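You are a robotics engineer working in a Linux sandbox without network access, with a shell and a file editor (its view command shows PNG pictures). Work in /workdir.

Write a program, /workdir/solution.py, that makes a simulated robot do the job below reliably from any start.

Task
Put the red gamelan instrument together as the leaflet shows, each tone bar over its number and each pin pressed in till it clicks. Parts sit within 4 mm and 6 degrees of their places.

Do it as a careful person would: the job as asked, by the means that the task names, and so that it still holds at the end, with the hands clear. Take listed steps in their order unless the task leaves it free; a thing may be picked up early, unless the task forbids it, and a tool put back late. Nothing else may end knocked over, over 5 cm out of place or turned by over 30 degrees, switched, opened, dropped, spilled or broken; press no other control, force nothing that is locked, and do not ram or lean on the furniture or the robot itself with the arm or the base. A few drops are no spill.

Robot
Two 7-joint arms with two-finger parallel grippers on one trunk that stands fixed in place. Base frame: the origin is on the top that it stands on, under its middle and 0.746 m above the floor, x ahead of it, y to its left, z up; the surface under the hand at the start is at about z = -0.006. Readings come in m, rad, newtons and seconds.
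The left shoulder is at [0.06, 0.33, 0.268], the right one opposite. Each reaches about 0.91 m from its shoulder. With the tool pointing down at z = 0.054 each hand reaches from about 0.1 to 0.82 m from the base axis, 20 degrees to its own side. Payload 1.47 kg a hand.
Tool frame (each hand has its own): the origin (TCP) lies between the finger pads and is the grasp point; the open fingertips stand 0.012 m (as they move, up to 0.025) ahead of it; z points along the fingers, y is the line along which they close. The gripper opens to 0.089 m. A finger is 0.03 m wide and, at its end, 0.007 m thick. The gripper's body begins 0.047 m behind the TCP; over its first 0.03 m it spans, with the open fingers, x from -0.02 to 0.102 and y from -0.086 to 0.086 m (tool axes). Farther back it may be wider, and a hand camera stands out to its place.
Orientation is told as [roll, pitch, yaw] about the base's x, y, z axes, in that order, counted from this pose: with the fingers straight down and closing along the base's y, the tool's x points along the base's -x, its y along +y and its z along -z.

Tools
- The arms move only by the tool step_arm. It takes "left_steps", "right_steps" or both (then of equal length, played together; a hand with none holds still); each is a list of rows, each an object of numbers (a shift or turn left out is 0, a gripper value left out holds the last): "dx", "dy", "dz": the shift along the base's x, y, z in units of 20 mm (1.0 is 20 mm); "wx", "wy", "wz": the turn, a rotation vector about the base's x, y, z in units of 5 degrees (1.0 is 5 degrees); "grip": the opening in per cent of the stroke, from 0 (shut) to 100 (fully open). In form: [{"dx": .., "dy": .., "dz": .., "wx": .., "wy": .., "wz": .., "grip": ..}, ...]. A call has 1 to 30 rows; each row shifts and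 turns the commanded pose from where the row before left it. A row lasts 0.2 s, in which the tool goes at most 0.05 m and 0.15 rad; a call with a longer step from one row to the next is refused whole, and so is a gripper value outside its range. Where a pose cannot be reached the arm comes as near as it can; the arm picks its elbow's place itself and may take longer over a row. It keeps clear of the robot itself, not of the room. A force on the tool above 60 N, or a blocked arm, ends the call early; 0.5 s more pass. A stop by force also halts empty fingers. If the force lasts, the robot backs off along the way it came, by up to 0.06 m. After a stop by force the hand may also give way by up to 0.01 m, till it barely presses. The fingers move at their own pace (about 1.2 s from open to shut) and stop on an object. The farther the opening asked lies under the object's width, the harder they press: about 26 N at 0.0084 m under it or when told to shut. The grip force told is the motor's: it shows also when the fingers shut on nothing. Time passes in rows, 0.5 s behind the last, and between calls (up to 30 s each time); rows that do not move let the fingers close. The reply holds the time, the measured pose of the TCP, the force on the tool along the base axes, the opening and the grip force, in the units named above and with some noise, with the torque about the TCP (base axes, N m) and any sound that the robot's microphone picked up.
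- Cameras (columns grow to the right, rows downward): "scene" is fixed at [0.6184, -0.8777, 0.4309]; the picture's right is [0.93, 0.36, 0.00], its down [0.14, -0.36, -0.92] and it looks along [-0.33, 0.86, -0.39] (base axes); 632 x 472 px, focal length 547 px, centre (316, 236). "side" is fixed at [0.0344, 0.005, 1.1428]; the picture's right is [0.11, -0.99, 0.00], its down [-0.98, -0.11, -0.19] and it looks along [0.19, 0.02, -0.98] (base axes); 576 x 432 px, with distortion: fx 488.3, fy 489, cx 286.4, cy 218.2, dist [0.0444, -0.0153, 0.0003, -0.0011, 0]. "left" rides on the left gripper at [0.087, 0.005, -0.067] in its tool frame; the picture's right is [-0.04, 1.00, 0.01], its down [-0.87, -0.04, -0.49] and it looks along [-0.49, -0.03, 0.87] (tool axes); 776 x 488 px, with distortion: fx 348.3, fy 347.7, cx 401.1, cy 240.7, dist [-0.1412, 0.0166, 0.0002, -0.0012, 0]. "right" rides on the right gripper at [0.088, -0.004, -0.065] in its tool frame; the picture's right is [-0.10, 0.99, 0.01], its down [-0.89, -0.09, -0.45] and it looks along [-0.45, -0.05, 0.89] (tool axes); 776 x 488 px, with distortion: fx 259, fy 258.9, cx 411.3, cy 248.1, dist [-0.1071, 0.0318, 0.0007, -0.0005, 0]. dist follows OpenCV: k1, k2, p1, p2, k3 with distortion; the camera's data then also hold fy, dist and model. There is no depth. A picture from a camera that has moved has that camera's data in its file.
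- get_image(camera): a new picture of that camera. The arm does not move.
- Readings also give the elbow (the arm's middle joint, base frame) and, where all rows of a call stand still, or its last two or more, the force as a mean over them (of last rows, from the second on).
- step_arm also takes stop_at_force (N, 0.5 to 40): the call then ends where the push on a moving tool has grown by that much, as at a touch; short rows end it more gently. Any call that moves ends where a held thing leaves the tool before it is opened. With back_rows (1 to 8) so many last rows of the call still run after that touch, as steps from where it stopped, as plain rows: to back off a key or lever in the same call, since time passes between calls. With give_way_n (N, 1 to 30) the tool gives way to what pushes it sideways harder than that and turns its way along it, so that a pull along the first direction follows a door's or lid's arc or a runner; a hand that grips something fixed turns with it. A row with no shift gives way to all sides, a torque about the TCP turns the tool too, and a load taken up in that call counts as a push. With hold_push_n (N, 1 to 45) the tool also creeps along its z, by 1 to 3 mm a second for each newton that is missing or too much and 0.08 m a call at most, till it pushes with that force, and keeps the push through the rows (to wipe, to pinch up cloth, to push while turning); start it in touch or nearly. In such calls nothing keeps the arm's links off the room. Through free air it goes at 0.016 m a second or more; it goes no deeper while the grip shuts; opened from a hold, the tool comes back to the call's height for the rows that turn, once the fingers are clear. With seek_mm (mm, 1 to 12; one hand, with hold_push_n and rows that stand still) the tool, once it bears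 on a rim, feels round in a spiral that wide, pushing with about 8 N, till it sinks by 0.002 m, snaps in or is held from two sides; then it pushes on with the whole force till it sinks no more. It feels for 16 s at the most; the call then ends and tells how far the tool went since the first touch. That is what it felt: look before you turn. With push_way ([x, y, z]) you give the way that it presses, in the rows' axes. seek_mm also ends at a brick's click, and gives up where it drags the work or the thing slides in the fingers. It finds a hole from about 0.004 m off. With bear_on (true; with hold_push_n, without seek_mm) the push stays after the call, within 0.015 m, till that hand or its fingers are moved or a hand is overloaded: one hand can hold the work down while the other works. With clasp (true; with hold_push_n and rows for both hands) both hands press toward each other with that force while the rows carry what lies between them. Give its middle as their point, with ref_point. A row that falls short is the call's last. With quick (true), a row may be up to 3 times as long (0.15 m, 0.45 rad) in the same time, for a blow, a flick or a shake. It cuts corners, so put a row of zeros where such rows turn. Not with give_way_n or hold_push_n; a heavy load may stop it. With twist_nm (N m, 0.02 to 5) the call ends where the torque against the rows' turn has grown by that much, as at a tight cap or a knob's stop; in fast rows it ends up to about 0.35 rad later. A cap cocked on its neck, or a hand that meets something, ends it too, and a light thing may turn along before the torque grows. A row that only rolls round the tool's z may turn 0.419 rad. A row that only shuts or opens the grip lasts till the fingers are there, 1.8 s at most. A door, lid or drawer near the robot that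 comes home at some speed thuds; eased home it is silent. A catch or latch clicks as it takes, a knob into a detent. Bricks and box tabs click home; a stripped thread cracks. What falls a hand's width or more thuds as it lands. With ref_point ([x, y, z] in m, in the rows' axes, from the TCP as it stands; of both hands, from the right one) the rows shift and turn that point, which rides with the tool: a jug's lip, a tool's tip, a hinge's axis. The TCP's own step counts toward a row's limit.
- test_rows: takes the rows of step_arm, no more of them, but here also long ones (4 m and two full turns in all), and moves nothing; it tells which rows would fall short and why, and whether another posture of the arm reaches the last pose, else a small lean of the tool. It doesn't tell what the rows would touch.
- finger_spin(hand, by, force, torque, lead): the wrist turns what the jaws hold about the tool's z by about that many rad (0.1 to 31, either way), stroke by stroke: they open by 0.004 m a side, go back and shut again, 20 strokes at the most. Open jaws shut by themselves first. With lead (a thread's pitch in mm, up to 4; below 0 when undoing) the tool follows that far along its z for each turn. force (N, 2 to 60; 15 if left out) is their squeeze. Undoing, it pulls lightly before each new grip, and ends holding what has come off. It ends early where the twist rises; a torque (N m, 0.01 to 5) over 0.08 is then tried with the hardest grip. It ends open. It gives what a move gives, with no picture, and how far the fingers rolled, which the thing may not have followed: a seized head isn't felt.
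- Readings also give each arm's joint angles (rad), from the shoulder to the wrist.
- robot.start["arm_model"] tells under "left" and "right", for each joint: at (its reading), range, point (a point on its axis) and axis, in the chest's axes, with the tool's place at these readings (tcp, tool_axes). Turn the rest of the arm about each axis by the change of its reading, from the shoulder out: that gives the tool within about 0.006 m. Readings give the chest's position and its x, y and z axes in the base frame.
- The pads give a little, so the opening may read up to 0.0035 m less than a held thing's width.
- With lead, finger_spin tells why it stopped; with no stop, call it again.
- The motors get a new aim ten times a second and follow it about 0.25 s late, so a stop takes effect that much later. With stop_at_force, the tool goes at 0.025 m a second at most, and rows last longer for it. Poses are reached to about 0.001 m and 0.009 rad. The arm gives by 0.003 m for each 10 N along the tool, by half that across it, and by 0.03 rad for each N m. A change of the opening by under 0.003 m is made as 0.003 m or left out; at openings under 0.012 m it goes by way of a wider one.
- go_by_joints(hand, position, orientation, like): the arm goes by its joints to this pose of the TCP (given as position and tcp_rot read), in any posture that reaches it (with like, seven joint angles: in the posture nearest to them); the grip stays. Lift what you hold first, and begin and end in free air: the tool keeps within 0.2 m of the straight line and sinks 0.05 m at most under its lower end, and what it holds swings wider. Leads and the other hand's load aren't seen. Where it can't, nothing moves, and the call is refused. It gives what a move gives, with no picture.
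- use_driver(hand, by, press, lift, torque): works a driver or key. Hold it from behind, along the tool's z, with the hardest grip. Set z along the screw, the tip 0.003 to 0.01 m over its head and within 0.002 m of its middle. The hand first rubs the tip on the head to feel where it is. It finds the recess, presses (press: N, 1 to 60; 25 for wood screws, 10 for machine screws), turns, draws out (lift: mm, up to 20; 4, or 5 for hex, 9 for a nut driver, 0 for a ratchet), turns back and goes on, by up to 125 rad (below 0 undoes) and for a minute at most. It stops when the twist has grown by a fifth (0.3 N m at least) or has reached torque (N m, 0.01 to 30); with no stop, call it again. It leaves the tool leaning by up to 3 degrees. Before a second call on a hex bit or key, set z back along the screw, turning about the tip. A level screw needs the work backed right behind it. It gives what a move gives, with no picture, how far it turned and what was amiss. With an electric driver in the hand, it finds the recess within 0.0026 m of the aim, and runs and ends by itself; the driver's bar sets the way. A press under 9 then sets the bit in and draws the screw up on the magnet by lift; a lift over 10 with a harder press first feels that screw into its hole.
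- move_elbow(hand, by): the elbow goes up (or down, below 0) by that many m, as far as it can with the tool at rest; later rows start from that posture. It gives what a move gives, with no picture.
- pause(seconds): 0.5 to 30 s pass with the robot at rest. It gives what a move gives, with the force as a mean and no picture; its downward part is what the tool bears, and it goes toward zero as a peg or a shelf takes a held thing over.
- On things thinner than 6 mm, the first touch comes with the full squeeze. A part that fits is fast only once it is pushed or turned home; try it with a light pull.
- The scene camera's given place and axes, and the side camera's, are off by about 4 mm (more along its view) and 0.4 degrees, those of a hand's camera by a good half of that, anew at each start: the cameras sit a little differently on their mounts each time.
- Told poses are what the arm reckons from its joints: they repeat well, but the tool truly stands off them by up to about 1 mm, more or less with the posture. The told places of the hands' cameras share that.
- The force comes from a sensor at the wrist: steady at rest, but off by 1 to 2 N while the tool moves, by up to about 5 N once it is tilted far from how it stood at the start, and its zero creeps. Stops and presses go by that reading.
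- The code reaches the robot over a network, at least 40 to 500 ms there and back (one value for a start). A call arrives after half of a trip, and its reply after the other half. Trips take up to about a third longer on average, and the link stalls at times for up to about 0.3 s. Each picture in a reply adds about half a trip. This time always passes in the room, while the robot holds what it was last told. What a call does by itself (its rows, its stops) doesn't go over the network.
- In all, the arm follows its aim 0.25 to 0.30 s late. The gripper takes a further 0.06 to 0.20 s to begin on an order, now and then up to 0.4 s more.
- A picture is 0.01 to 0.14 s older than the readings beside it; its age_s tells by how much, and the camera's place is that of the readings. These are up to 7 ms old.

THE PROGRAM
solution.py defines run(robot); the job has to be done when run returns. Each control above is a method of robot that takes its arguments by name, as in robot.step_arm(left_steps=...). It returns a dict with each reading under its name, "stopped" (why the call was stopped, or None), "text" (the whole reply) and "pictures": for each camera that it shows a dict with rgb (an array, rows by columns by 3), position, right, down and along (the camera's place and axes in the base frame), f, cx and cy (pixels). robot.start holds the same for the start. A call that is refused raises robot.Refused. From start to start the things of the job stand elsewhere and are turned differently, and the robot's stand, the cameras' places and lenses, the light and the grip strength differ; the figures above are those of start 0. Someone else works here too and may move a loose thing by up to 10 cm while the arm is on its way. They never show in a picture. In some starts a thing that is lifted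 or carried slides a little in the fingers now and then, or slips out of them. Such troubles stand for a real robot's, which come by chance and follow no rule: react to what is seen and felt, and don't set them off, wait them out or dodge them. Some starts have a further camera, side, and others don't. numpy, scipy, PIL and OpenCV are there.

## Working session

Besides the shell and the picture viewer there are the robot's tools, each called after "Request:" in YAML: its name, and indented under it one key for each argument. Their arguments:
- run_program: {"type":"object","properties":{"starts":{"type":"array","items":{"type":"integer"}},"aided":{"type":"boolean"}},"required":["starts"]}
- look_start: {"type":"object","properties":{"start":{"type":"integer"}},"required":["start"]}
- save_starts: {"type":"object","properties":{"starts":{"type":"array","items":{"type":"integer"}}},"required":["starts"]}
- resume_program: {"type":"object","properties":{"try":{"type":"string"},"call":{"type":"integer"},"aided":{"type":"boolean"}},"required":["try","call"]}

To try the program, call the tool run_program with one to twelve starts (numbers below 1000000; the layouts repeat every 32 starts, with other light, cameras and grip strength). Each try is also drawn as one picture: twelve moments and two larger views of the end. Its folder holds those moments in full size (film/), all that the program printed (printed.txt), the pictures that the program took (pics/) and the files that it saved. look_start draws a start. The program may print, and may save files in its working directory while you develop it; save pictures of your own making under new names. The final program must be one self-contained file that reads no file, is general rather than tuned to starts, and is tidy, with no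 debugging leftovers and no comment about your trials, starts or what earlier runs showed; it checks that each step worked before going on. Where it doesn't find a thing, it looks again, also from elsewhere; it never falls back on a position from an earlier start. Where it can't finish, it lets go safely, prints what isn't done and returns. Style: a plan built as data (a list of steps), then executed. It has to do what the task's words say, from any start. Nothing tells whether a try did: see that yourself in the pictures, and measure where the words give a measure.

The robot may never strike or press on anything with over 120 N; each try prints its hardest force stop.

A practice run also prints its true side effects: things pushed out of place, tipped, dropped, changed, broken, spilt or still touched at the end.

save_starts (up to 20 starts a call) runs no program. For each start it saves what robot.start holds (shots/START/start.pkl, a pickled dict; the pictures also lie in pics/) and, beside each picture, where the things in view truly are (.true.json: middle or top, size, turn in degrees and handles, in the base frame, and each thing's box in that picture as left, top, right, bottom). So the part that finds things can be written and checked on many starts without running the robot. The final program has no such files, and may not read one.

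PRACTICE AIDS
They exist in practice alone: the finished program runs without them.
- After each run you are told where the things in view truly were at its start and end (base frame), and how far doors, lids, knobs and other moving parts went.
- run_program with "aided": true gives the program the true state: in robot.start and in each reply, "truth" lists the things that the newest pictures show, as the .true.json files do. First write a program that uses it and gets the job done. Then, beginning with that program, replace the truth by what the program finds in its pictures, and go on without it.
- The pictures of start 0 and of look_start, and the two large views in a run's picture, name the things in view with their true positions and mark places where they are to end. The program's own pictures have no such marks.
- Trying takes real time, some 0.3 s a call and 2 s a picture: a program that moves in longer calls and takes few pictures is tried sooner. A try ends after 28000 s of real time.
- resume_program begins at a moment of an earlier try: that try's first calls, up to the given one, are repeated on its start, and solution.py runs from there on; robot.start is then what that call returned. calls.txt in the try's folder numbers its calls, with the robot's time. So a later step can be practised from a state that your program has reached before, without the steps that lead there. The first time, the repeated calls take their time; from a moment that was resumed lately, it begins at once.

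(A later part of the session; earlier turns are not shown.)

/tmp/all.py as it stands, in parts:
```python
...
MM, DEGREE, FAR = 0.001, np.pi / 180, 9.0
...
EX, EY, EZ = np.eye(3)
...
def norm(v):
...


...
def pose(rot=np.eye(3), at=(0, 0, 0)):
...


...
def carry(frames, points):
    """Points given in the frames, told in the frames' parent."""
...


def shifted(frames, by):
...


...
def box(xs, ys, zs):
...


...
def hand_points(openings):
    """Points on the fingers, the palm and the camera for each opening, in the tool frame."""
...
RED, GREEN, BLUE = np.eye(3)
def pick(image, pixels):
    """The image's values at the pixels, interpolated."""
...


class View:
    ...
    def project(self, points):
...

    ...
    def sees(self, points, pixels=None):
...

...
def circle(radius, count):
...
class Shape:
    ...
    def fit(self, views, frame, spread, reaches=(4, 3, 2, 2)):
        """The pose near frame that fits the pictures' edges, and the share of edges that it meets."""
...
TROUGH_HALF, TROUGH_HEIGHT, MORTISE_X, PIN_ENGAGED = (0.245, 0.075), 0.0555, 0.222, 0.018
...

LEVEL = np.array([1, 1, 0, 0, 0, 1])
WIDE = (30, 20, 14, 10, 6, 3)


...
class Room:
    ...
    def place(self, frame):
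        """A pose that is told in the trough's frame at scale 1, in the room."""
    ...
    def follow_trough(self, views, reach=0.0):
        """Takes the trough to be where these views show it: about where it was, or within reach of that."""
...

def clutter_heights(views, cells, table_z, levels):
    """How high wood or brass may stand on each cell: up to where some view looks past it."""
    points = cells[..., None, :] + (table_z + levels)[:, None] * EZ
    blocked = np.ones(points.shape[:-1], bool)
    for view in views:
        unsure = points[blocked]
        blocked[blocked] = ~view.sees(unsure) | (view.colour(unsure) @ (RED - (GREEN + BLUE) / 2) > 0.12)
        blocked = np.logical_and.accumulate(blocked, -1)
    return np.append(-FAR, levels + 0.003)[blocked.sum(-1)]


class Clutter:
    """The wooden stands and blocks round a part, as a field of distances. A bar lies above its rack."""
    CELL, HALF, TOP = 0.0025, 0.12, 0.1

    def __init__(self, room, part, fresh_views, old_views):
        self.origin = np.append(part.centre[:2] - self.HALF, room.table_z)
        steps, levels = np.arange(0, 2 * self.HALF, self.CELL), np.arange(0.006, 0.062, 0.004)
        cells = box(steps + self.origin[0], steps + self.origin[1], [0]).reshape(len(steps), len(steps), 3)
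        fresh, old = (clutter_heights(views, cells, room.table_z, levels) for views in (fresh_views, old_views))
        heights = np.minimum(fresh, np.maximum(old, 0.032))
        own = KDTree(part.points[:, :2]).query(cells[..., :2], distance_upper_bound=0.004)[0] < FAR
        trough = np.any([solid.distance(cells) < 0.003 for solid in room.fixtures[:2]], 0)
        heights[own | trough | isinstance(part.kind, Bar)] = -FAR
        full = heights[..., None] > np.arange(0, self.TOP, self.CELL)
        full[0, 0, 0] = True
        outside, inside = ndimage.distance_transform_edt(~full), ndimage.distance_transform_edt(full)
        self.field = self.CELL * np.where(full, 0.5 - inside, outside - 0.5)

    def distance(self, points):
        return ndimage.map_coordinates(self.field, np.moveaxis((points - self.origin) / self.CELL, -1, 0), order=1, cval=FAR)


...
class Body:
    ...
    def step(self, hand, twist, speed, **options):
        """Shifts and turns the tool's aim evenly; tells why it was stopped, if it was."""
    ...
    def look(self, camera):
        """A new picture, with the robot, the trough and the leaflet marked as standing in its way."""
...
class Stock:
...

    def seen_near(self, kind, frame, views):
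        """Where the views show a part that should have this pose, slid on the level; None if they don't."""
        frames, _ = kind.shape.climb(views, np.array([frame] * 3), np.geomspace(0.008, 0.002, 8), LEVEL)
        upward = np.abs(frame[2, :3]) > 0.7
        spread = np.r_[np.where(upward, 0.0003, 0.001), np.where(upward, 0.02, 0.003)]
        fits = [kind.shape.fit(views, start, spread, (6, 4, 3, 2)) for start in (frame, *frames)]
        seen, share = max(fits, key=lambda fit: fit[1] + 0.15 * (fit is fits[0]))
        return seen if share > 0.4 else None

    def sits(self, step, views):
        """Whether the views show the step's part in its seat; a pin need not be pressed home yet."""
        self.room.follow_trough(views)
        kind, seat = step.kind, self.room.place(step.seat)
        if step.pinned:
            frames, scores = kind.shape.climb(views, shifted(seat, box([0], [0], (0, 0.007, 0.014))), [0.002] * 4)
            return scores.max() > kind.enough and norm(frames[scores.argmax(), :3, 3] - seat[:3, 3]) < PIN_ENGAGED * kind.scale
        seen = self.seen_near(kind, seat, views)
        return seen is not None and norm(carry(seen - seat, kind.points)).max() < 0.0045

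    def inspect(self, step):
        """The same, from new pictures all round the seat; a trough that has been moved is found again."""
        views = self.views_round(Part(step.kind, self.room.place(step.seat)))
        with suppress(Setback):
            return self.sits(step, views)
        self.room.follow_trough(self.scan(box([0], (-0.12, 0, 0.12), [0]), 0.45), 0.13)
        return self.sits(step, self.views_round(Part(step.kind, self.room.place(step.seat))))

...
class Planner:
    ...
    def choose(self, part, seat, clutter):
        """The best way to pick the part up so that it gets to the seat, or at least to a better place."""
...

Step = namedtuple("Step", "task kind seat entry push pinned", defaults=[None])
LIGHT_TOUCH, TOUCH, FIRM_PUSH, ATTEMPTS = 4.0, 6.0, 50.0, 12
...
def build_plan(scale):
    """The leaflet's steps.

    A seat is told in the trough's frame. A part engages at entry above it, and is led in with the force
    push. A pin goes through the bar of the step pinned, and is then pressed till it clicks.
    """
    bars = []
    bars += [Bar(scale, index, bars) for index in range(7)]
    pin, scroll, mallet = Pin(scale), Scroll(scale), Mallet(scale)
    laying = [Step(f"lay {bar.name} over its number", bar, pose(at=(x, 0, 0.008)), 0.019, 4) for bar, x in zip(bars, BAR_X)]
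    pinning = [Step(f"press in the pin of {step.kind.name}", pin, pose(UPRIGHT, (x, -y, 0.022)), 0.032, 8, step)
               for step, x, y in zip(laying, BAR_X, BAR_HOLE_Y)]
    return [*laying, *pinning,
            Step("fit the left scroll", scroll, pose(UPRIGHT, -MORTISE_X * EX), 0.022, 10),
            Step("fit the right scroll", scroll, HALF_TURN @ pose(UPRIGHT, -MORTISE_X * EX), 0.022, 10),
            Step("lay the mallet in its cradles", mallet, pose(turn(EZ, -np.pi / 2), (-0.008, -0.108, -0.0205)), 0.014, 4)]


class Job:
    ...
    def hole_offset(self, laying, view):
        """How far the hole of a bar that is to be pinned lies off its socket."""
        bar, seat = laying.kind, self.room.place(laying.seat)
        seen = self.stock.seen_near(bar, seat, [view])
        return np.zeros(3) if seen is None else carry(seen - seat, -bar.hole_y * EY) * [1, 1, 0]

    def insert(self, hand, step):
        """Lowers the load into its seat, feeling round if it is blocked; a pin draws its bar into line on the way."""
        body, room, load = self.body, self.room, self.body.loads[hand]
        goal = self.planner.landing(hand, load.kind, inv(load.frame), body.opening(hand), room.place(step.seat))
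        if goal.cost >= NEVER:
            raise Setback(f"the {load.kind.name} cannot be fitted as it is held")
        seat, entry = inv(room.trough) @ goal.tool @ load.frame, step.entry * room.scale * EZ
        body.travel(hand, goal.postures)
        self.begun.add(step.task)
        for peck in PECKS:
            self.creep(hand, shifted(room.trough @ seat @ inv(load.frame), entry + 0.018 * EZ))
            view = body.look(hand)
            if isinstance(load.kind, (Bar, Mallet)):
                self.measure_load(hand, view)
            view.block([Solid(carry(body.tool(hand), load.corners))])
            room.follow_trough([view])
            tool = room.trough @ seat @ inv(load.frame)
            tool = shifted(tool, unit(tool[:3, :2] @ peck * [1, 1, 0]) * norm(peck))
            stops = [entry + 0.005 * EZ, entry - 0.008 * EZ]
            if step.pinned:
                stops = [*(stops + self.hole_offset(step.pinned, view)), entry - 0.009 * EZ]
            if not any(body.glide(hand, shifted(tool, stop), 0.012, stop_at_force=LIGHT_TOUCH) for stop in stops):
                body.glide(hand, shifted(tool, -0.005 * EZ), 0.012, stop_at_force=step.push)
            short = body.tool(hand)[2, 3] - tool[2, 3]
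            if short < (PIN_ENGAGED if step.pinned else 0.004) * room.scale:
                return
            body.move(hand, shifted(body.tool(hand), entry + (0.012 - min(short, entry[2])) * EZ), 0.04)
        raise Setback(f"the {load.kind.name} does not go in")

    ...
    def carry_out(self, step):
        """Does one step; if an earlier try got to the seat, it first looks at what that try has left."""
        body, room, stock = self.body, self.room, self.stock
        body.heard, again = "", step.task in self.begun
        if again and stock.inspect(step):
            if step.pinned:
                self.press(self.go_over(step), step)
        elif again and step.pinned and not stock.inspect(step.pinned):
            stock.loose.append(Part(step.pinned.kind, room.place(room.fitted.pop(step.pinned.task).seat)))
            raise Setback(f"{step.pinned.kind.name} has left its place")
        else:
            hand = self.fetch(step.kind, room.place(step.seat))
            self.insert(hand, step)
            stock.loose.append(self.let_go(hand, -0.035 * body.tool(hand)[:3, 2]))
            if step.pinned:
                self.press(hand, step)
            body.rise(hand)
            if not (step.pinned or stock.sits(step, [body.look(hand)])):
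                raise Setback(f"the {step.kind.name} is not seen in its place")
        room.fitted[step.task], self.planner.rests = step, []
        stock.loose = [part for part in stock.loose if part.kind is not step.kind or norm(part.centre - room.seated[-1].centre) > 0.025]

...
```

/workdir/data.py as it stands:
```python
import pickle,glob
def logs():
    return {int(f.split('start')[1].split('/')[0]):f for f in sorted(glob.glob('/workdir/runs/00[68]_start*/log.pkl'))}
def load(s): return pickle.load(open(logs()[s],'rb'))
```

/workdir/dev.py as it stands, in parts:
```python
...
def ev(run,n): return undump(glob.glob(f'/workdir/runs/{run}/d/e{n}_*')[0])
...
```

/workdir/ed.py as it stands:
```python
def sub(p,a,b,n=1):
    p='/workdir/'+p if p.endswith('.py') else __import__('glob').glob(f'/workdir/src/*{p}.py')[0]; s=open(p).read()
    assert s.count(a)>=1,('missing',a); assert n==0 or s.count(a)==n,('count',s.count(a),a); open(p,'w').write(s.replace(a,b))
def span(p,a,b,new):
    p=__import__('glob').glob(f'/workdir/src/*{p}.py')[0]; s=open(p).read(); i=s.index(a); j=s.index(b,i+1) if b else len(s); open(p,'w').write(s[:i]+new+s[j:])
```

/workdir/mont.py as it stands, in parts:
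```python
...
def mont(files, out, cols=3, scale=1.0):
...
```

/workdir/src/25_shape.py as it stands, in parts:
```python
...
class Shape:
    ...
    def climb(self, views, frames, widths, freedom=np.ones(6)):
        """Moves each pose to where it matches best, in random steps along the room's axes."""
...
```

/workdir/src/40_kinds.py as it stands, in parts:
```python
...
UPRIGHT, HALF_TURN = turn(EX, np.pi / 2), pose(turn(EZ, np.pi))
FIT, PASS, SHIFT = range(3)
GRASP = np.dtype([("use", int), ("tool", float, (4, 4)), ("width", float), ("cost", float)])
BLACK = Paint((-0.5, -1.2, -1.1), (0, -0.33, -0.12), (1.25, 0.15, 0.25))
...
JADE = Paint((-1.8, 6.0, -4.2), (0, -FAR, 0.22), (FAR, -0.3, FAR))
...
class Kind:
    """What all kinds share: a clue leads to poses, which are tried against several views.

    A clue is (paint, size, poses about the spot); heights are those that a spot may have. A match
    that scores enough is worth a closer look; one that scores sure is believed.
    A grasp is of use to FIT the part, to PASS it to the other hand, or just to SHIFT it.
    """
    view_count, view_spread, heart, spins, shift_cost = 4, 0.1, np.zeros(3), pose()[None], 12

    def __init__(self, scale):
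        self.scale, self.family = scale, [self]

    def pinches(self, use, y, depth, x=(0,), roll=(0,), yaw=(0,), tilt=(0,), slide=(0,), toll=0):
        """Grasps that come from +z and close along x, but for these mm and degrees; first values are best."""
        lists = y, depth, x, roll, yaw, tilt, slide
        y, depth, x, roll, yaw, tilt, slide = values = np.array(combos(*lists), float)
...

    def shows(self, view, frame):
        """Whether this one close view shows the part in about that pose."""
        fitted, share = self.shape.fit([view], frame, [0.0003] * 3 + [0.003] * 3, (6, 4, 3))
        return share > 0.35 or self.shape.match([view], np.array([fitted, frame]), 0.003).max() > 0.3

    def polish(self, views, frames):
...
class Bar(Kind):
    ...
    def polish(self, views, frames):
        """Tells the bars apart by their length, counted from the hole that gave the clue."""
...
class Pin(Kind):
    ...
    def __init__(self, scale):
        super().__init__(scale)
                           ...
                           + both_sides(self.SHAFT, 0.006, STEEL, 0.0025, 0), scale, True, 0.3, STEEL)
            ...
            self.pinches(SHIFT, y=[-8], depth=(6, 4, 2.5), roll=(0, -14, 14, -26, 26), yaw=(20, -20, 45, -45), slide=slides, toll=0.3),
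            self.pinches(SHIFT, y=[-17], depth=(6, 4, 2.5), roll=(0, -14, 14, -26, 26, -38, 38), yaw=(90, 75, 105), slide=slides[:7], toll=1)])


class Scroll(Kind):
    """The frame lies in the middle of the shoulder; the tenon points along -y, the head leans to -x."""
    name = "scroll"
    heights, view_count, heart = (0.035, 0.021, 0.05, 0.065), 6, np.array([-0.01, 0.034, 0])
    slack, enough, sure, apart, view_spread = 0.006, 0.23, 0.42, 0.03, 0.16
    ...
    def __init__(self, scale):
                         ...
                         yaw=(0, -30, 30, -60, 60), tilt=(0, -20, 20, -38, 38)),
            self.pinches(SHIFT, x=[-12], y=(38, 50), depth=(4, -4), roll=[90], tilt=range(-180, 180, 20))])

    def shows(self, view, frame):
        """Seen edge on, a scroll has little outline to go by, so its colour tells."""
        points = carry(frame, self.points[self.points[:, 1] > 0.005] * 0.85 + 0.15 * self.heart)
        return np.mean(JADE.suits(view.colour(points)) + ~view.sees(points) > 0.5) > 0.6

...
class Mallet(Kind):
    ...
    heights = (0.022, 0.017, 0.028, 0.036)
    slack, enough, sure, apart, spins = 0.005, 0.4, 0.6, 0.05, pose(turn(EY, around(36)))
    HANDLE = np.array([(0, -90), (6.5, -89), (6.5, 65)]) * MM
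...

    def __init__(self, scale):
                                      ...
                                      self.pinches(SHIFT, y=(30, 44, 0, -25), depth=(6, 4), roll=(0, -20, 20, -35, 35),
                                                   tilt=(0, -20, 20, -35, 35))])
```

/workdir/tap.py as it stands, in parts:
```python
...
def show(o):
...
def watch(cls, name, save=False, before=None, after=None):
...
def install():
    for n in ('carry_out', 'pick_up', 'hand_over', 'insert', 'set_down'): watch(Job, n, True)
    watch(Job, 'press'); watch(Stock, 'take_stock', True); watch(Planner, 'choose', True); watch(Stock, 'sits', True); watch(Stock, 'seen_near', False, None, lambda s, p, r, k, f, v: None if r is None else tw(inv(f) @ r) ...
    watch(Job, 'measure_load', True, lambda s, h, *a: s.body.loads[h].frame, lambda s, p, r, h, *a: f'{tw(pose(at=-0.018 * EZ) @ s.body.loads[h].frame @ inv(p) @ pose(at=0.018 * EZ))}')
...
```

```bash
cd /workdir && cat > /tmp/e.py <<'E'
from ed import *
span('stock','    def seen_near','    def inspect','''    def sits(self, step, views):
        """Whether the views show the step's part in its seat."""
        self.room.follow_trough(views)
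        return step.kind.sits(views, self.room.place(step.seat))

''')
sub('kinds','''    def shows(self, view, frame):
        """Whether this one''','''    def seen_near(self, views, frame):
        """Where the views show a part that should have this pose, slid on the level; None if they don't."""
        frames, _ = self.shape.climb(views, np.array([frame] * 3), np.geomspace(0.008, 0.002, 8), LEVEL)
        upward = np.abs(frame[2, :3]) > 0.7
        spread = np.r_[np.where(upward, 0.0003, 0.001), np.where(upward, 0.02, 0.003)]
        fits = [self.shape.fit(views, start, spread, (6, 4, 3, 2)) for start in (frame, *frames)]
        seen, share = max(fits, key=lambda fit: fit[1] + 0.15 * (fit is fits[0]))
        return seen if share > 0.4 else None

    def sits(self, views, seat):
        seen = self.seen_near(views, seat)
        return seen is not None and norm(carry(seen - seat, self.points)).max() < 0.0045

    def shows(self, view, frame):
        """Whether this one''')
sub('kinds','''slide=slides[:7], toll=1)])
''','''slide=slides[:7], toll=1)])

    def sits(self, views, seat):
        """A pin need not be pressed home yet."""
        frames, scores = self.shape.climb(views, shifted(seat, box([0], [0], (0, 0.007, 0.014))), [0.002] * 4)
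        return scores.max() > self.enough and norm(frames[scores.argmax(), :3, 3] - seat[:3, 3]) < PIN_ENGAGED * self.scale
''')
sub('kinds','''                                                   tilt=(0, -20, 20, -35, 35))])
''','''                                                   tilt=(0, -20, 20, -35, 35))])

    def sits(self, views, seat):
        """The cradles leave the mallet free lengthwise, so that is measured closely."""
        part = self.polish(views, seat[None])
        miss = carry(part.frame - seat, box([0], (-0.04, 0.04), [0]))
        return part.score > self.enough and norm(miss).max() < 0.005 and abs(miss[0] @ seat[:3, 1]) < 0.0023
''')
sub('kinds','slack, enough, sure, apart, spins = 0.005, 0.4, 0.6,','slack, enough, sure, apart, spins = 0.005, 0.35, 0.5,')
sub('kinds','pose()[None], 12','pose()[None], 8')
sub('kinds','''FIT, PASS, SHIFT = range(3)
''','''LEVEL = np.array([1, 1, 0, 0, 0, 1])
FIT, PASS, SHIFT = range(3)
''')
sub('room','LEVEL = np.array([1, 1, 0, 0, 0, 1])\n','')
sub('kinds','''has little outline to go by, so its colour tells."""''','''has little outline to go by; then its colour tells."""''')
sub('kinds','        return np.mean(JADE.suits','        return super().shows(view, frame) or np.mean(JADE.suits')
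sub('kinds','''roll=[90], tilt=range(-180, 180, 20))])
''','''roll=[90], tilt=range(-180, 180, 20))])
        self.grasps = self.grasps[(self.grasps["use"] != PASS) | (self.grasps["width"] < 0.028 * scale)]
''')
sub('job','self.stock.seen_near(bar, seat, [view])','bar.seen_near([view], seat)')
sub('job','''            if not (step.pinned or stock.sits(step, [body.look(hand)])):''','''            if not (step.pinned or (isinstance(step.kind, Bar) and stock.sits(step, [body.look(hand)])) or stock.inspect(step)):''')
sub('job','"task kind seat entry push pinned"','"task kind seat entry engaged push pinned"')
sub('job','''A part engages at entry above it, and is led in with the force
    push. A pin goes through''','''A part enters at entry above it, is led in with the force push,
    and may be let go once it is lower than engaged. A pin goes through''')
sub('job','''the bar of the step pinned, and is then pressed till it clicks.''','''the bar of the step pinned, and is
    then pressed till it clicks.''')
sub('job','0.019, 4)','0.019, 0.004, 4)'); sub('job','0.032, 8, step','0.032, PIN_ENGAGED, 8, step'); sub('job','0.022, 10)','0.022, 0.007, 10)',2); sub('job','0.014, 4)','0.014, 0.009, 4)')
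sub('job','(PIN_ENGAGED if step.pinned else 0.004) * room.scale','step.engaged * room.scale')
span('room','def clutter_heights','class Clutter','''def clutter_heights(views, cells, table_z, levels, part):
    """How high wood or brass may stand on each cell: up to where some view looks past both it and the part."""
    points = cells[..., None, :] + (table_z + levels)[:, None] * EZ
    blocked = np.ones(points.shape[:-1], bool)
    for view in views:
        unsure, cover = points[blocked], np.zeros(view.size[::-1], np.float32)
        cover[tuple(np.clip(view.project(part.points).round().astype(int), 0, view.size - 1).T[::-1])] = 1
        cover = ndimage.grey_closing(cover, int(0.014 * view.focal[0] / norm(part.centre - view.eye)) + 1)
        warmth = cover + view.log @ np.float32(RED - (GREEN + BLUE) / 2)
        blocked[blocked] = ~view.sees(unsure) | (pick(warmth, view.project(unsure)) > 0.12)
        blocked = np.logical_and.accumulate(blocked, -1)
    return np.append(-FAR, levels + 0.003)[blocked.sum(-1)]


''')
sub('room','room.table_z, levels) for views','room.table_z, levels, part) for views')
sub('tap.py',"watch(Stock, 'seen_near', False, None, lambda s, p, r, k, f, v:","watch(Kind, 'seen_near', False, None, lambda s, p, r, v, f:")
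E
PYTHONPATH=. python3 /tmp/e.py; cat > /tmp/x.py <<'E'
from dev import *
ims=[]
for r,e in (('016_start15',18),('016_start22',20),('015_start0',101),('016_start30',7)):
    c=ev(r,e); job=c['job']; part,seat,old=c['args']; t=time.time(); cl=Clutter(job.room,part,part.views,job.stock.overviews); t=time.time()-t
    for k in (old,cl):
        job.planner.rests=[]; w=job.planner.choose(part,seat,k); print(r,show(w),round(t,2))
        im=cv2.applyColorMap(cv2.resize(((k.field<0).sum(-1)*10).astype(np.uint8),None,fx=4,fy=4,interpolation=0),cv2.COLORMAP_JET)
        for p in (part.points-k.origin)[::3,:2]/k.CELL*4+2: cv2.circle(im,(int(p[1]),int(p[0])),0,(255,255,255))
        P=carry(part.frame@w.grasp['tool'],hand_points(np.array([w.opening]))[0]); P=P[P[:,2]<P[:,2].min()+0.015]
        for p in (P-k.origin)[:,:2]/k.CELL*4+2: cv2.circle(im,(int(p[1]),int(p[0])),1,(255,0,255))
        ims.append(im)
mont(ims,'v/a.png',4)
E
./py /tmp/x.py
```

```text
016_start15 Way(2.3 right use 0 c 0.2 w 39 o 51) 0.54
016_start15 Way(2.6 left use 1 c 1.5 w 27 o 39) 0.54
016_start22 Way(5.8 left use 1 c 1.5 w 17 o 23) 0.55
016_start22 Way(5.5 left use 1 c 2.5 w 17 o 23) 0.55
015_start0 Way(11.1 left use 2 c 0.8 w 16 o 28) 0.54
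015_start0 Way(11.1 left use 2 c 0.8 w 16 o 28) 0.54
016_start30 Way(0.3 right use 0 c 0.0 w 38 o 50) 0.41
016_start30 Way(0.4 right use 0 c 0.0 w 38 o 50) 0.41
```

View /workdir/v/a.png

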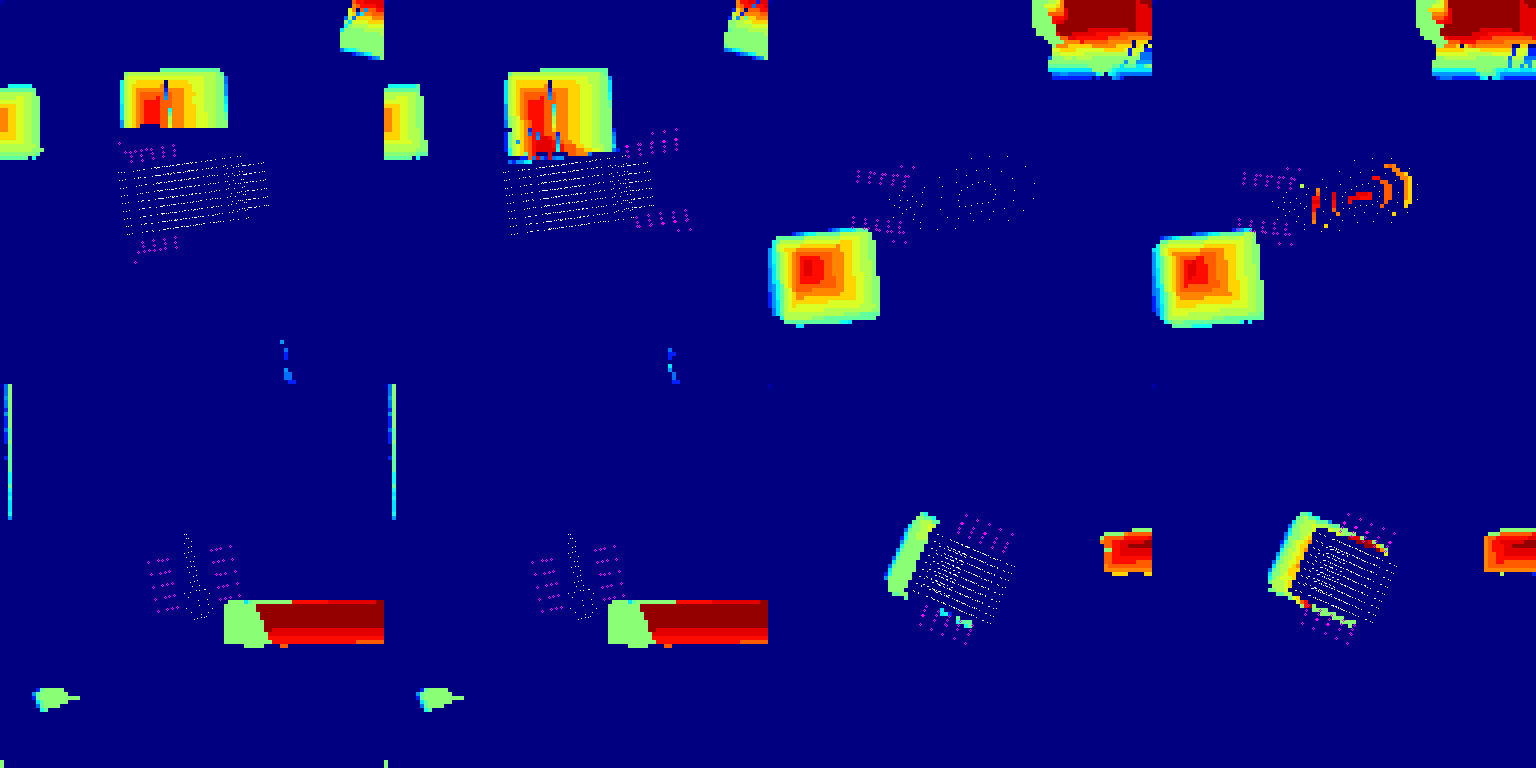

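```bash
cd /workdir && wc -l src/*.py && cat src/90_job.py
```

```text
   129 src/00_geometry.py
   127 src/10_arm.py
   146 src/20_view.py
   100 src/25_shape.py
    38 src/30_trough.py
   327 src/40_kinds.py
   165 src/50_room.py
   211 src/60_body.py
   120 src/70_stock.py
   160 src/80_planner.py
   302 src/90_job.py
  1825 total
# --------------------------------------------------------------------------
# The job
# --------------------------------------------------------------------------

Step = namedtuple("Step", "task kind seat entry engaged push pinned", defaults=[None])
LIGHT_TOUCH, TOUCH, FIRM_PUSH, ATTEMPTS = 4.0, 6.0, 50.0, 12
PECKS = np.array([(0, 0), (0, 0), (3, 0), (-3, 0), (0, 2.5), (0, -2.5), (6, 0), (-6, 0), (9, 0), (-9, 0)]) * MM


def build_plan(scale):
    """The leaflet's steps.

    A seat is told in the trough's frame. A part enters at entry above it, is led in with the force push,
    and may be let go once it is lower than engaged. A pin goes through the bar of the step pinned, and is
    then pressed till it clicks.
    """
    bars = []
    bars += [Bar(scale, index, bars) for index in range(7)]
    pin, scroll, mallet = Pin(scale), Scroll(scale), Mallet(scale)
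    laying = [Step(f"lay {bar.name} over its number", bar, pose(at=(x, 0, 0.008)), 0.019, 0.004, 4) for bar, x in zip(bars, BAR_X)]
    pinning = [Step(f"press in the pin of {step.kind.name}", pin, pose(UPRIGHT, (x, -y, 0.022)), 0.032, PIN_ENGAGED, 8, step)
               for step, x, y in zip(laying, BAR_X, BAR_HOLE_Y)]
    return [*laying, *pinning,
            Step("fit the left scroll", scroll, pose(UPRIGHT, -MORTISE_X * EX), 0.022, 0.007, 10),
            Step("fit the right scroll", scroll, HALF_TURN @ pose(UPRIGHT, -MORTISE_X * EX), 0.022, 0.007, 10),
            Step("lay the mallet in its cradles", mallet, pose(turn(EZ, -np.pi / 2), (-0.008, -0.108, -0.0205)), 0.014, 0.009, 4)]


class Job:
    def __init__(self, robot):
        self.room = Room()
        self.body = Body(robot, self.room)
        self.stock = Stock(self.body, self.room)
        self.planner = Planner(self.body, self.room, self.stock)
        self.attitudes, self.attempts, self.begun = dict.fromkeys(HANDS, TOOL_DOWN), Counter(), set()

    def creep(self, hand, goal, force=TOUCH, speed=0.025):
        """Moves toward the goal till the hand feels that force; returns how far short it stays."""
        self.body.glide(hand, goal, speed, stop_at_force=force)
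        return norm(self.body.tool(hand)[:3, 3] - goal[:3, 3])

    def measure_load(self, hand, view):
        """Finds how the load lies between the pads, along which it may have slid or turned."""
        load, tool = self.body.loads[hand], self.body.tool(hand)
        shape, pads = load.kind.shape, tool @ pose(at=0.018 * EZ)
        x, z, pitch = combos(np.arange(-12, 13, 2) * MM, np.arange(-6, 11, 2) * MM, np.arange(-32, 33, 4) * DEGREE)
        slips = pose(turn(EY, pitch), np.c_[x, 0 * x, z]) @ inv(pads) @ tool @ load.frame
        doubts = 0.3 * np.tanh(norm(np.c_[2 * x, z, 0.04 * pitch]) / 0.01)
        held = slips[np.argmax(shape.match([view], pads @ slips, 0.002) - doubts)]
        twist, share = fit_edges([view], lambda twist, _: shape.edges(pads @ nudge(twist) @ held, view.eye), shape.paint.tint,
                                 (0.002, 0.0004, 0.002, 0.002, 0.02, 0.003), (8, 5, 3))
        if share < 0.3:
            raise Setback(f"the {load.kind.name} has turned in the fingers")
        load.frame = inv(tool) @ pads @ nudge(twist) @ held

    def take_hold(self, hand, part):
        """Notes the part as the hand's load; the pads have centred it and set it square."""
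        kind, tool = part.kind, self.body.tool(hand)
        held, pads = inv(tool) @ part.frame, pose(at=0.018 * EZ)
        across = unit(held[1, :3] * [1, 0, 1]) if kind.shape.is_round else np.round(held[1, :3])
        across = held[:3, :3] @ across
        if across[1] > 0.97:
            held = pads @ nudge(np.r_[0, 0, 0, np.cross(across, EY)]) @ inv(pads) @ held
        points = carry(held, kind.points)
        y = points[(np.abs(points[:, 0]) < FINGER_HALF) & (points[:, 2] < tip_reach(self.body.opening(hand))), 1]
        self.body.loads[hand] = Part(kind, shifted(held, -(y.min() + y.max()) / 2 * EY) if len(y) else held)

    def pick_up(self, part, way, clutter):
        body, hand, tool = self.body, way.hand, part.frame @ way.grasp["tool"]
        self.planner.misses.append(tool)
        body.travel(hand, way.postures)
        body.grip(hand, way.opening)
        if self.creep(hand, backed(tool, STANDOFF)) > 0.005:
            raise Setback(f"the hand met something above the {part.kind.name}")
        view = body.look(hand)
        sight = np.linspace(part.points[::5], view.eye, 30)
        in_sight = view.sees(sight[0]) & (clutter.distance(sight[2:]) > 0.003).all(0)
        if in_sight.mean() > 0.6 and not part.kind.shows(view, part.frame):
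            raise Setback(f"the {part.kind.name} is no longer where it was")
        if self.creep(hand, tool, LIGHT_TOUCH) > 0.004 or body.grip(hand, 0) < EMPTY:
            self.creep(hand, backed(body.tool(hand), STANDOFF), 20)
            raise Setback(f"the fingers did not get hold of the {part.kind.name}")
        self.stock.loose.remove(part)
        self.take_hold(hand, part)
        self.attitudes[hand] = tool[:3, :3]
        if self.creep(hand, shifted(body.tool(hand), 0.03 * EZ), 40) > 0.015:
            self.stock.loose.append(self.let_go(hand, -STANDOFF * tool[:3, 2]))
            raise Setback(f"the {part.kind.name} does not come free")
        body.rise(hand)
        self.planner.misses.pop()

    def let_go(self, hand, away):
        """Opens the fingers a little and draws them back by that shift; returns the part as it was left."""
        body = self.body
        load, tool, body.loads[hand] = body.loads[hand], body.tool(hand), None
        body.grip(hand, eased(body.opening(hand), 0.005))
        self.creep(hand, shifted(body.tool(hand), away), 20)
        return Part(load.kind, tool @ load.frame)

    def set_down(self, hand):
        goal = self.planner.resting_place(hand, self.body.loads[hand], self.attitudes[hand])
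        if goal.cost >= NEVER:
            raise Setback("there is no free place on the table")
        self.planner.rests.append(goal.tool[:3, 3])
        self.body.travel(hand, goal.postures)
        if self.creep(hand, shifted(goal.tool, 0.01 * EZ)) < 0.005:
            self.creep(hand, shifted(goal.tool, -0.04 * EZ), 3, 0.01)
        self.stock.loose.append(self.let_go(hand, 0.03 * EZ))

    def hand_over(self, giver, seat):
        body, taker, load = self.body, OTHER[giver], self.body.loads[giver]
        cost, grasp, postures = self.planner.meeting(giver, load.kind, inv(load.frame), body.opening(giver), seat)
        if cost >= NEVER:
            raise Setback(f"the {load.kind.name} cannot be handed over as it is held")
        body.travel(giver, postures[giver][::-1])
        body.rise(taker)
        body.grip(taker, eased(grasp["width"], 0.006))
        body.follow(taker, body.route(taker, postures[taker][0], True))
        tool = body.tool(giver) @ load.frame @ grasp["tool"]
        body.move(taker, backed(tool, 0.03), 0.05)
        if self.creep(taker, tool, LIGHT_TOUCH) < 0.003:
            with suppress(Slip):
                body.grip(taker, 0)
        if abs(body.opening(taker) - grasp["width"]) > 0.005:
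            body.grip(taker, eased(grasp["width"], 0.006))
            self.creep(taker, backed(body.tool(taker), STANDOFF), 20)
            raise Setback(f"the {taker} hand did not get hold of the {load.kind.name}")
        self.take_hold(taker, Part(load.kind, tool @ inv(grasp["tool"])))
        self.attitudes[taker] = TOOL_DOWN
        self.let_go(giver, -STANDOFF * body.tool(giver)[:3, 2])
        return taker

    def lift(self, kind, seat, reluctance):
        """Picks up a part of this kind, for the seat or, with none, to shift it; returns the way it was taken.

        If another kind of part lies over it, that one is picked up instead, to be shifted.
        """
        parts, views = self.stock.seek(kind, reluctance)
        clutters = {part: Clutter(self.room, part, views, self.stock.overviews) for part in parts}
        ways = {part: self.planner.choose(part, seat, clutter) for part, clutter in clutters.items()}
        part, way = min(ways.items(), key=lambda option: option[1].cost)
        if seat is not None and way.cost > kind.shift_cost + 6:
            for other in self.stock.loose:
                if other.kind not in kind.family and KDTree(other.points[:, :2]).query(part.points[:, :2])[0].min() < 0.012:
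                    return self.lift(other.kind, None, lambda rival: 10 * norm(rival.centre - other.centre))
        if way.cost >= NEVER:
            self.planner.misses.append(part.frame)
            raise Setback(f"the fingers cannot get at the {kind.name}")
        self.pick_up(part, way, clutters[part])
        return way

    def fetch(self, kind, seat):
        """Gets a part of this kind into a hand, held ready for the seat; returns the hand."""
        def reluctance(part):
            missed = sum(norm(miss[:3, 3] - part.centre) < 0.05 for miss in self.planner.misses)
            return 0.3 * missed - 0.3 * norm(part.centre - seat[:3, 3]) - (not part.views)

        for _ in range(4):
            way = self.lift(kind, seat, reluctance)
            if way.grasp["use"] != SHIFT:
                return way.hand if way.grasp["use"] == FIT else self.hand_over(way.hand, seat)
            self.set_down(way.hand)
        raise Setback(f"no {kind.name} could be fetched")

    def hole_offset(self, laying, view):
        """How far the hole of a bar that is to be pinned lies off its socket."""
        bar, seat = laying.kind, self.room.place(laying.seat)
        seen = bar.seen_near([view], seat)
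        return np.zeros(3) if seen is None else carry(seen - seat, -bar.hole_y * EY) * [1, 1, 0]

    def insert(self, hand, step):
        """Lowers the load into its seat, feeling round if it is blocked; a pin draws its bar into line on the way."""
        body, room, load = self.body, self.room, self.body.loads[hand]
        goal = self.planner.landing(hand, load.kind, inv(load.frame), body.opening(hand), room.place(step.seat))
        if goal.cost >= NEVER:
            raise Setback(f"the {load.kind.name} cannot be fitted as it is held")
        seat, entry = inv(room.trough) @ goal.tool @ load.frame, step.entry * room.scale * EZ
        body.travel(hand, goal.postures)
        self.begun.add(step.task)
        for peck in PECKS:
            self.creep(hand, shifted(room.trough @ seat @ inv(load.frame), entry + 0.018 * EZ))
            view = body.look(hand)
            if isinstance(load.kind, (Bar, Mallet)):
                self.measure_load(hand, view)
            view.block([Solid(carry(body.tool(hand), load.corners))])
            room.follow_trough([view])
            tool = room.trough @ seat @ inv(load.frame)
            tool = shifted(tool, unit(tool[:3, :2] @ peck * [1, 1, 0]) * norm(peck))
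            stops = [entry + 0.005 * EZ, entry - 0.008 * EZ]
            if step.pinned:
                stops = [*(stops + self.hole_offset(step.pinned, view)), entry - 0.009 * EZ]
            if not any(body.glide(hand, shifted(tool, stop), 0.012, stop_at_force=LIGHT_TOUCH) for stop in stops):
                body.glide(hand, shifted(tool, -0.005 * EZ), 0.012, stop_at_force=step.push)
            short = body.tool(hand)[2, 3] - tool[2, 3]
            if short < step.engaged * room.scale:
                return
            body.move(hand, shifted(body.tool(hand), entry + (0.012 - min(short, entry[2])) * EZ), 0.04)
        raise Setback(f"the {load.kind.name} does not go in")

    def go_over(self, step):
        """Brings an empty hand over the step's seat; returns the hand."""
        options = [(goal.cost, hand, goal.postures) for hand in HANDS
                   for _, goal in self.planner.fittings(hand, step.kind, self.room.place(step.seat))]
        if not options:
            raise NoWay("neither hand gets over the place")
        _, hand, postures = cheapest(options)
        self.body.travel(hand, postures)
        return hand

    def press(self, hand, step):
        """Presses a pin home with the shut fingertips, in small steps that make up for the arm's giving way."""
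        body, pin = self.body, Part(step.kind, self.room.place(step.seat))
        top = pose(body.tool(hand)[:3, :3], [*pin.frame[:2, 3], pin.points[:, 2].max()])
        home = backed(top, tip_reach(0) - carry(inv(top), pin.points)[:, 2].min())
        body.grip(hand, 0)
        self.creep(hand, shifted(home, 0.024 * EZ))
        self.creep(hand, shifted(home, -0.008 * EZ), 3, 0.008)
        pushed = np.zeros(6)
        for _ in range(30):
            miss, force = twist_between(body.tool(hand), home), body.force(hand)
            play = 0.005 if "snap" in body.heard else 0.0025 if force[2] > FIRM_PUSH else 0
            if play or not -0.022 < miss[2] < 0.004:
                break
            push = np.r_[0.9 * miss[:2] + 0.0003 * force[:2], -0.003, 0.9 * miss[3:]]
            pushed += push
            if body.step(hand, push, 0.008):
                pushed[:] = 0
        body.step(hand, np.r_[0.012 * EZ, 0, 0, 0] - pushed, 0.06)
        if abs(miss[2]) >= play:
            raise Setback("the pin did not click home")

    def carry_out(self, step):
        """Does one step; if an earlier try got to the seat, it first looks at what that try has left."""
        body, room, stock = self.body, self.room, self.stock
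        body.heard, again = "", step.task in self.begun
        if again and stock.inspect(step):
            if step.pinned:
                self.press(self.go_over(step), step)
        elif again and step.pinned and not stock.inspect(step.pinned):
            stock.loose.append(Part(step.pinned.kind, room.place(room.fitted.pop(step.pinned.task).seat)))
            raise Setback(f"{step.pinned.kind.name} has left its place")
        else:
            hand = self.fetch(step.kind, room.place(step.seat))
            self.insert(hand, step)
            stock.loose.append(self.let_go(hand, -0.035 * body.tool(hand)[:3, 2]))
            if step.pinned:
                self.press(hand, step)
            body.rise(hand)
            if not (step.pinned or (isinstance(step.kind, Bar) and stock.sits(step, [body.look(hand)])) or stock.inspect(step)):
                raise Setback(f"the {step.kind.name} is not seen in its place")
        room.fitted[step.task], self.planner.rests = step, []
        stock.loose = [part for part in stock.loose if part.kind is not step.kind or norm(part.centre - room.seated[-1].centre) > 0.025]

    def recover(self):
        """Empties the hands and lifts them clear; what has slipped out is expected below."""
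        body = self.body
        for hand, load in body.loads.items():
            body.loads[hand] = None
            if load and body.grip(hand, 0) < EMPTY:
                frame = body.tool(hand) @ load.frame
                self.stock.loose.append(Part(load.kind, shifted(frame, (self.room.table_z + 0.02 - frame[2, 3]) * EZ)))
            elif load:
                body.loads[hand] = load
                self.set_down(hand)
            body.rise(hand)

    def withdraw(self):
        for hand in HANDS:
            self.body.park(hand)

    def attempt(self, task, action, *arguments):
        """Tries the action once, starting with empty hands; tells whether it worked."""
        self.attempts[task] += 1
        try:
            self.recover()
            action(*arguments)
        except Setback as setback:
            print(f"Trying to {task}: {setback}")
            return False
        return True

    def persist(self, task, action):
        return any(self.attempt(task, action) for _ in range(ATTEMPTS))

    def execute(self, plan):
        """Takes the steps in their order, as far as it gets."""
        while (to_do := [step for step in plan if step.task not in self.room.fitted]) and self.attempts[to_do[0].task] < ATTEMPTS:
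            self.attempt(to_do[0].task, self.carry_out, to_do[0])
        if not self.persist("take the hands away", self.withdraw):
            print("Not done: take the hands away")
        print("Not done: " + "; ".join(step.task for step in to_do) if to_do else "The instrument is complete.")


def run(robot):
    job = Job(robot)
    if not job.persist("measure the room", job.stock.measure_room):
        print("Not done: the trough was not found, so nothing is fitted.")
        return
    plan = build_plan(job.room.scale)
    for kind, count in Counter(step.kind.family[0] for step in plan).items():
        job.stock.take_stock(kind, job.stock.overviews, 3 + 3 * count)
    job.execute(plan)
```

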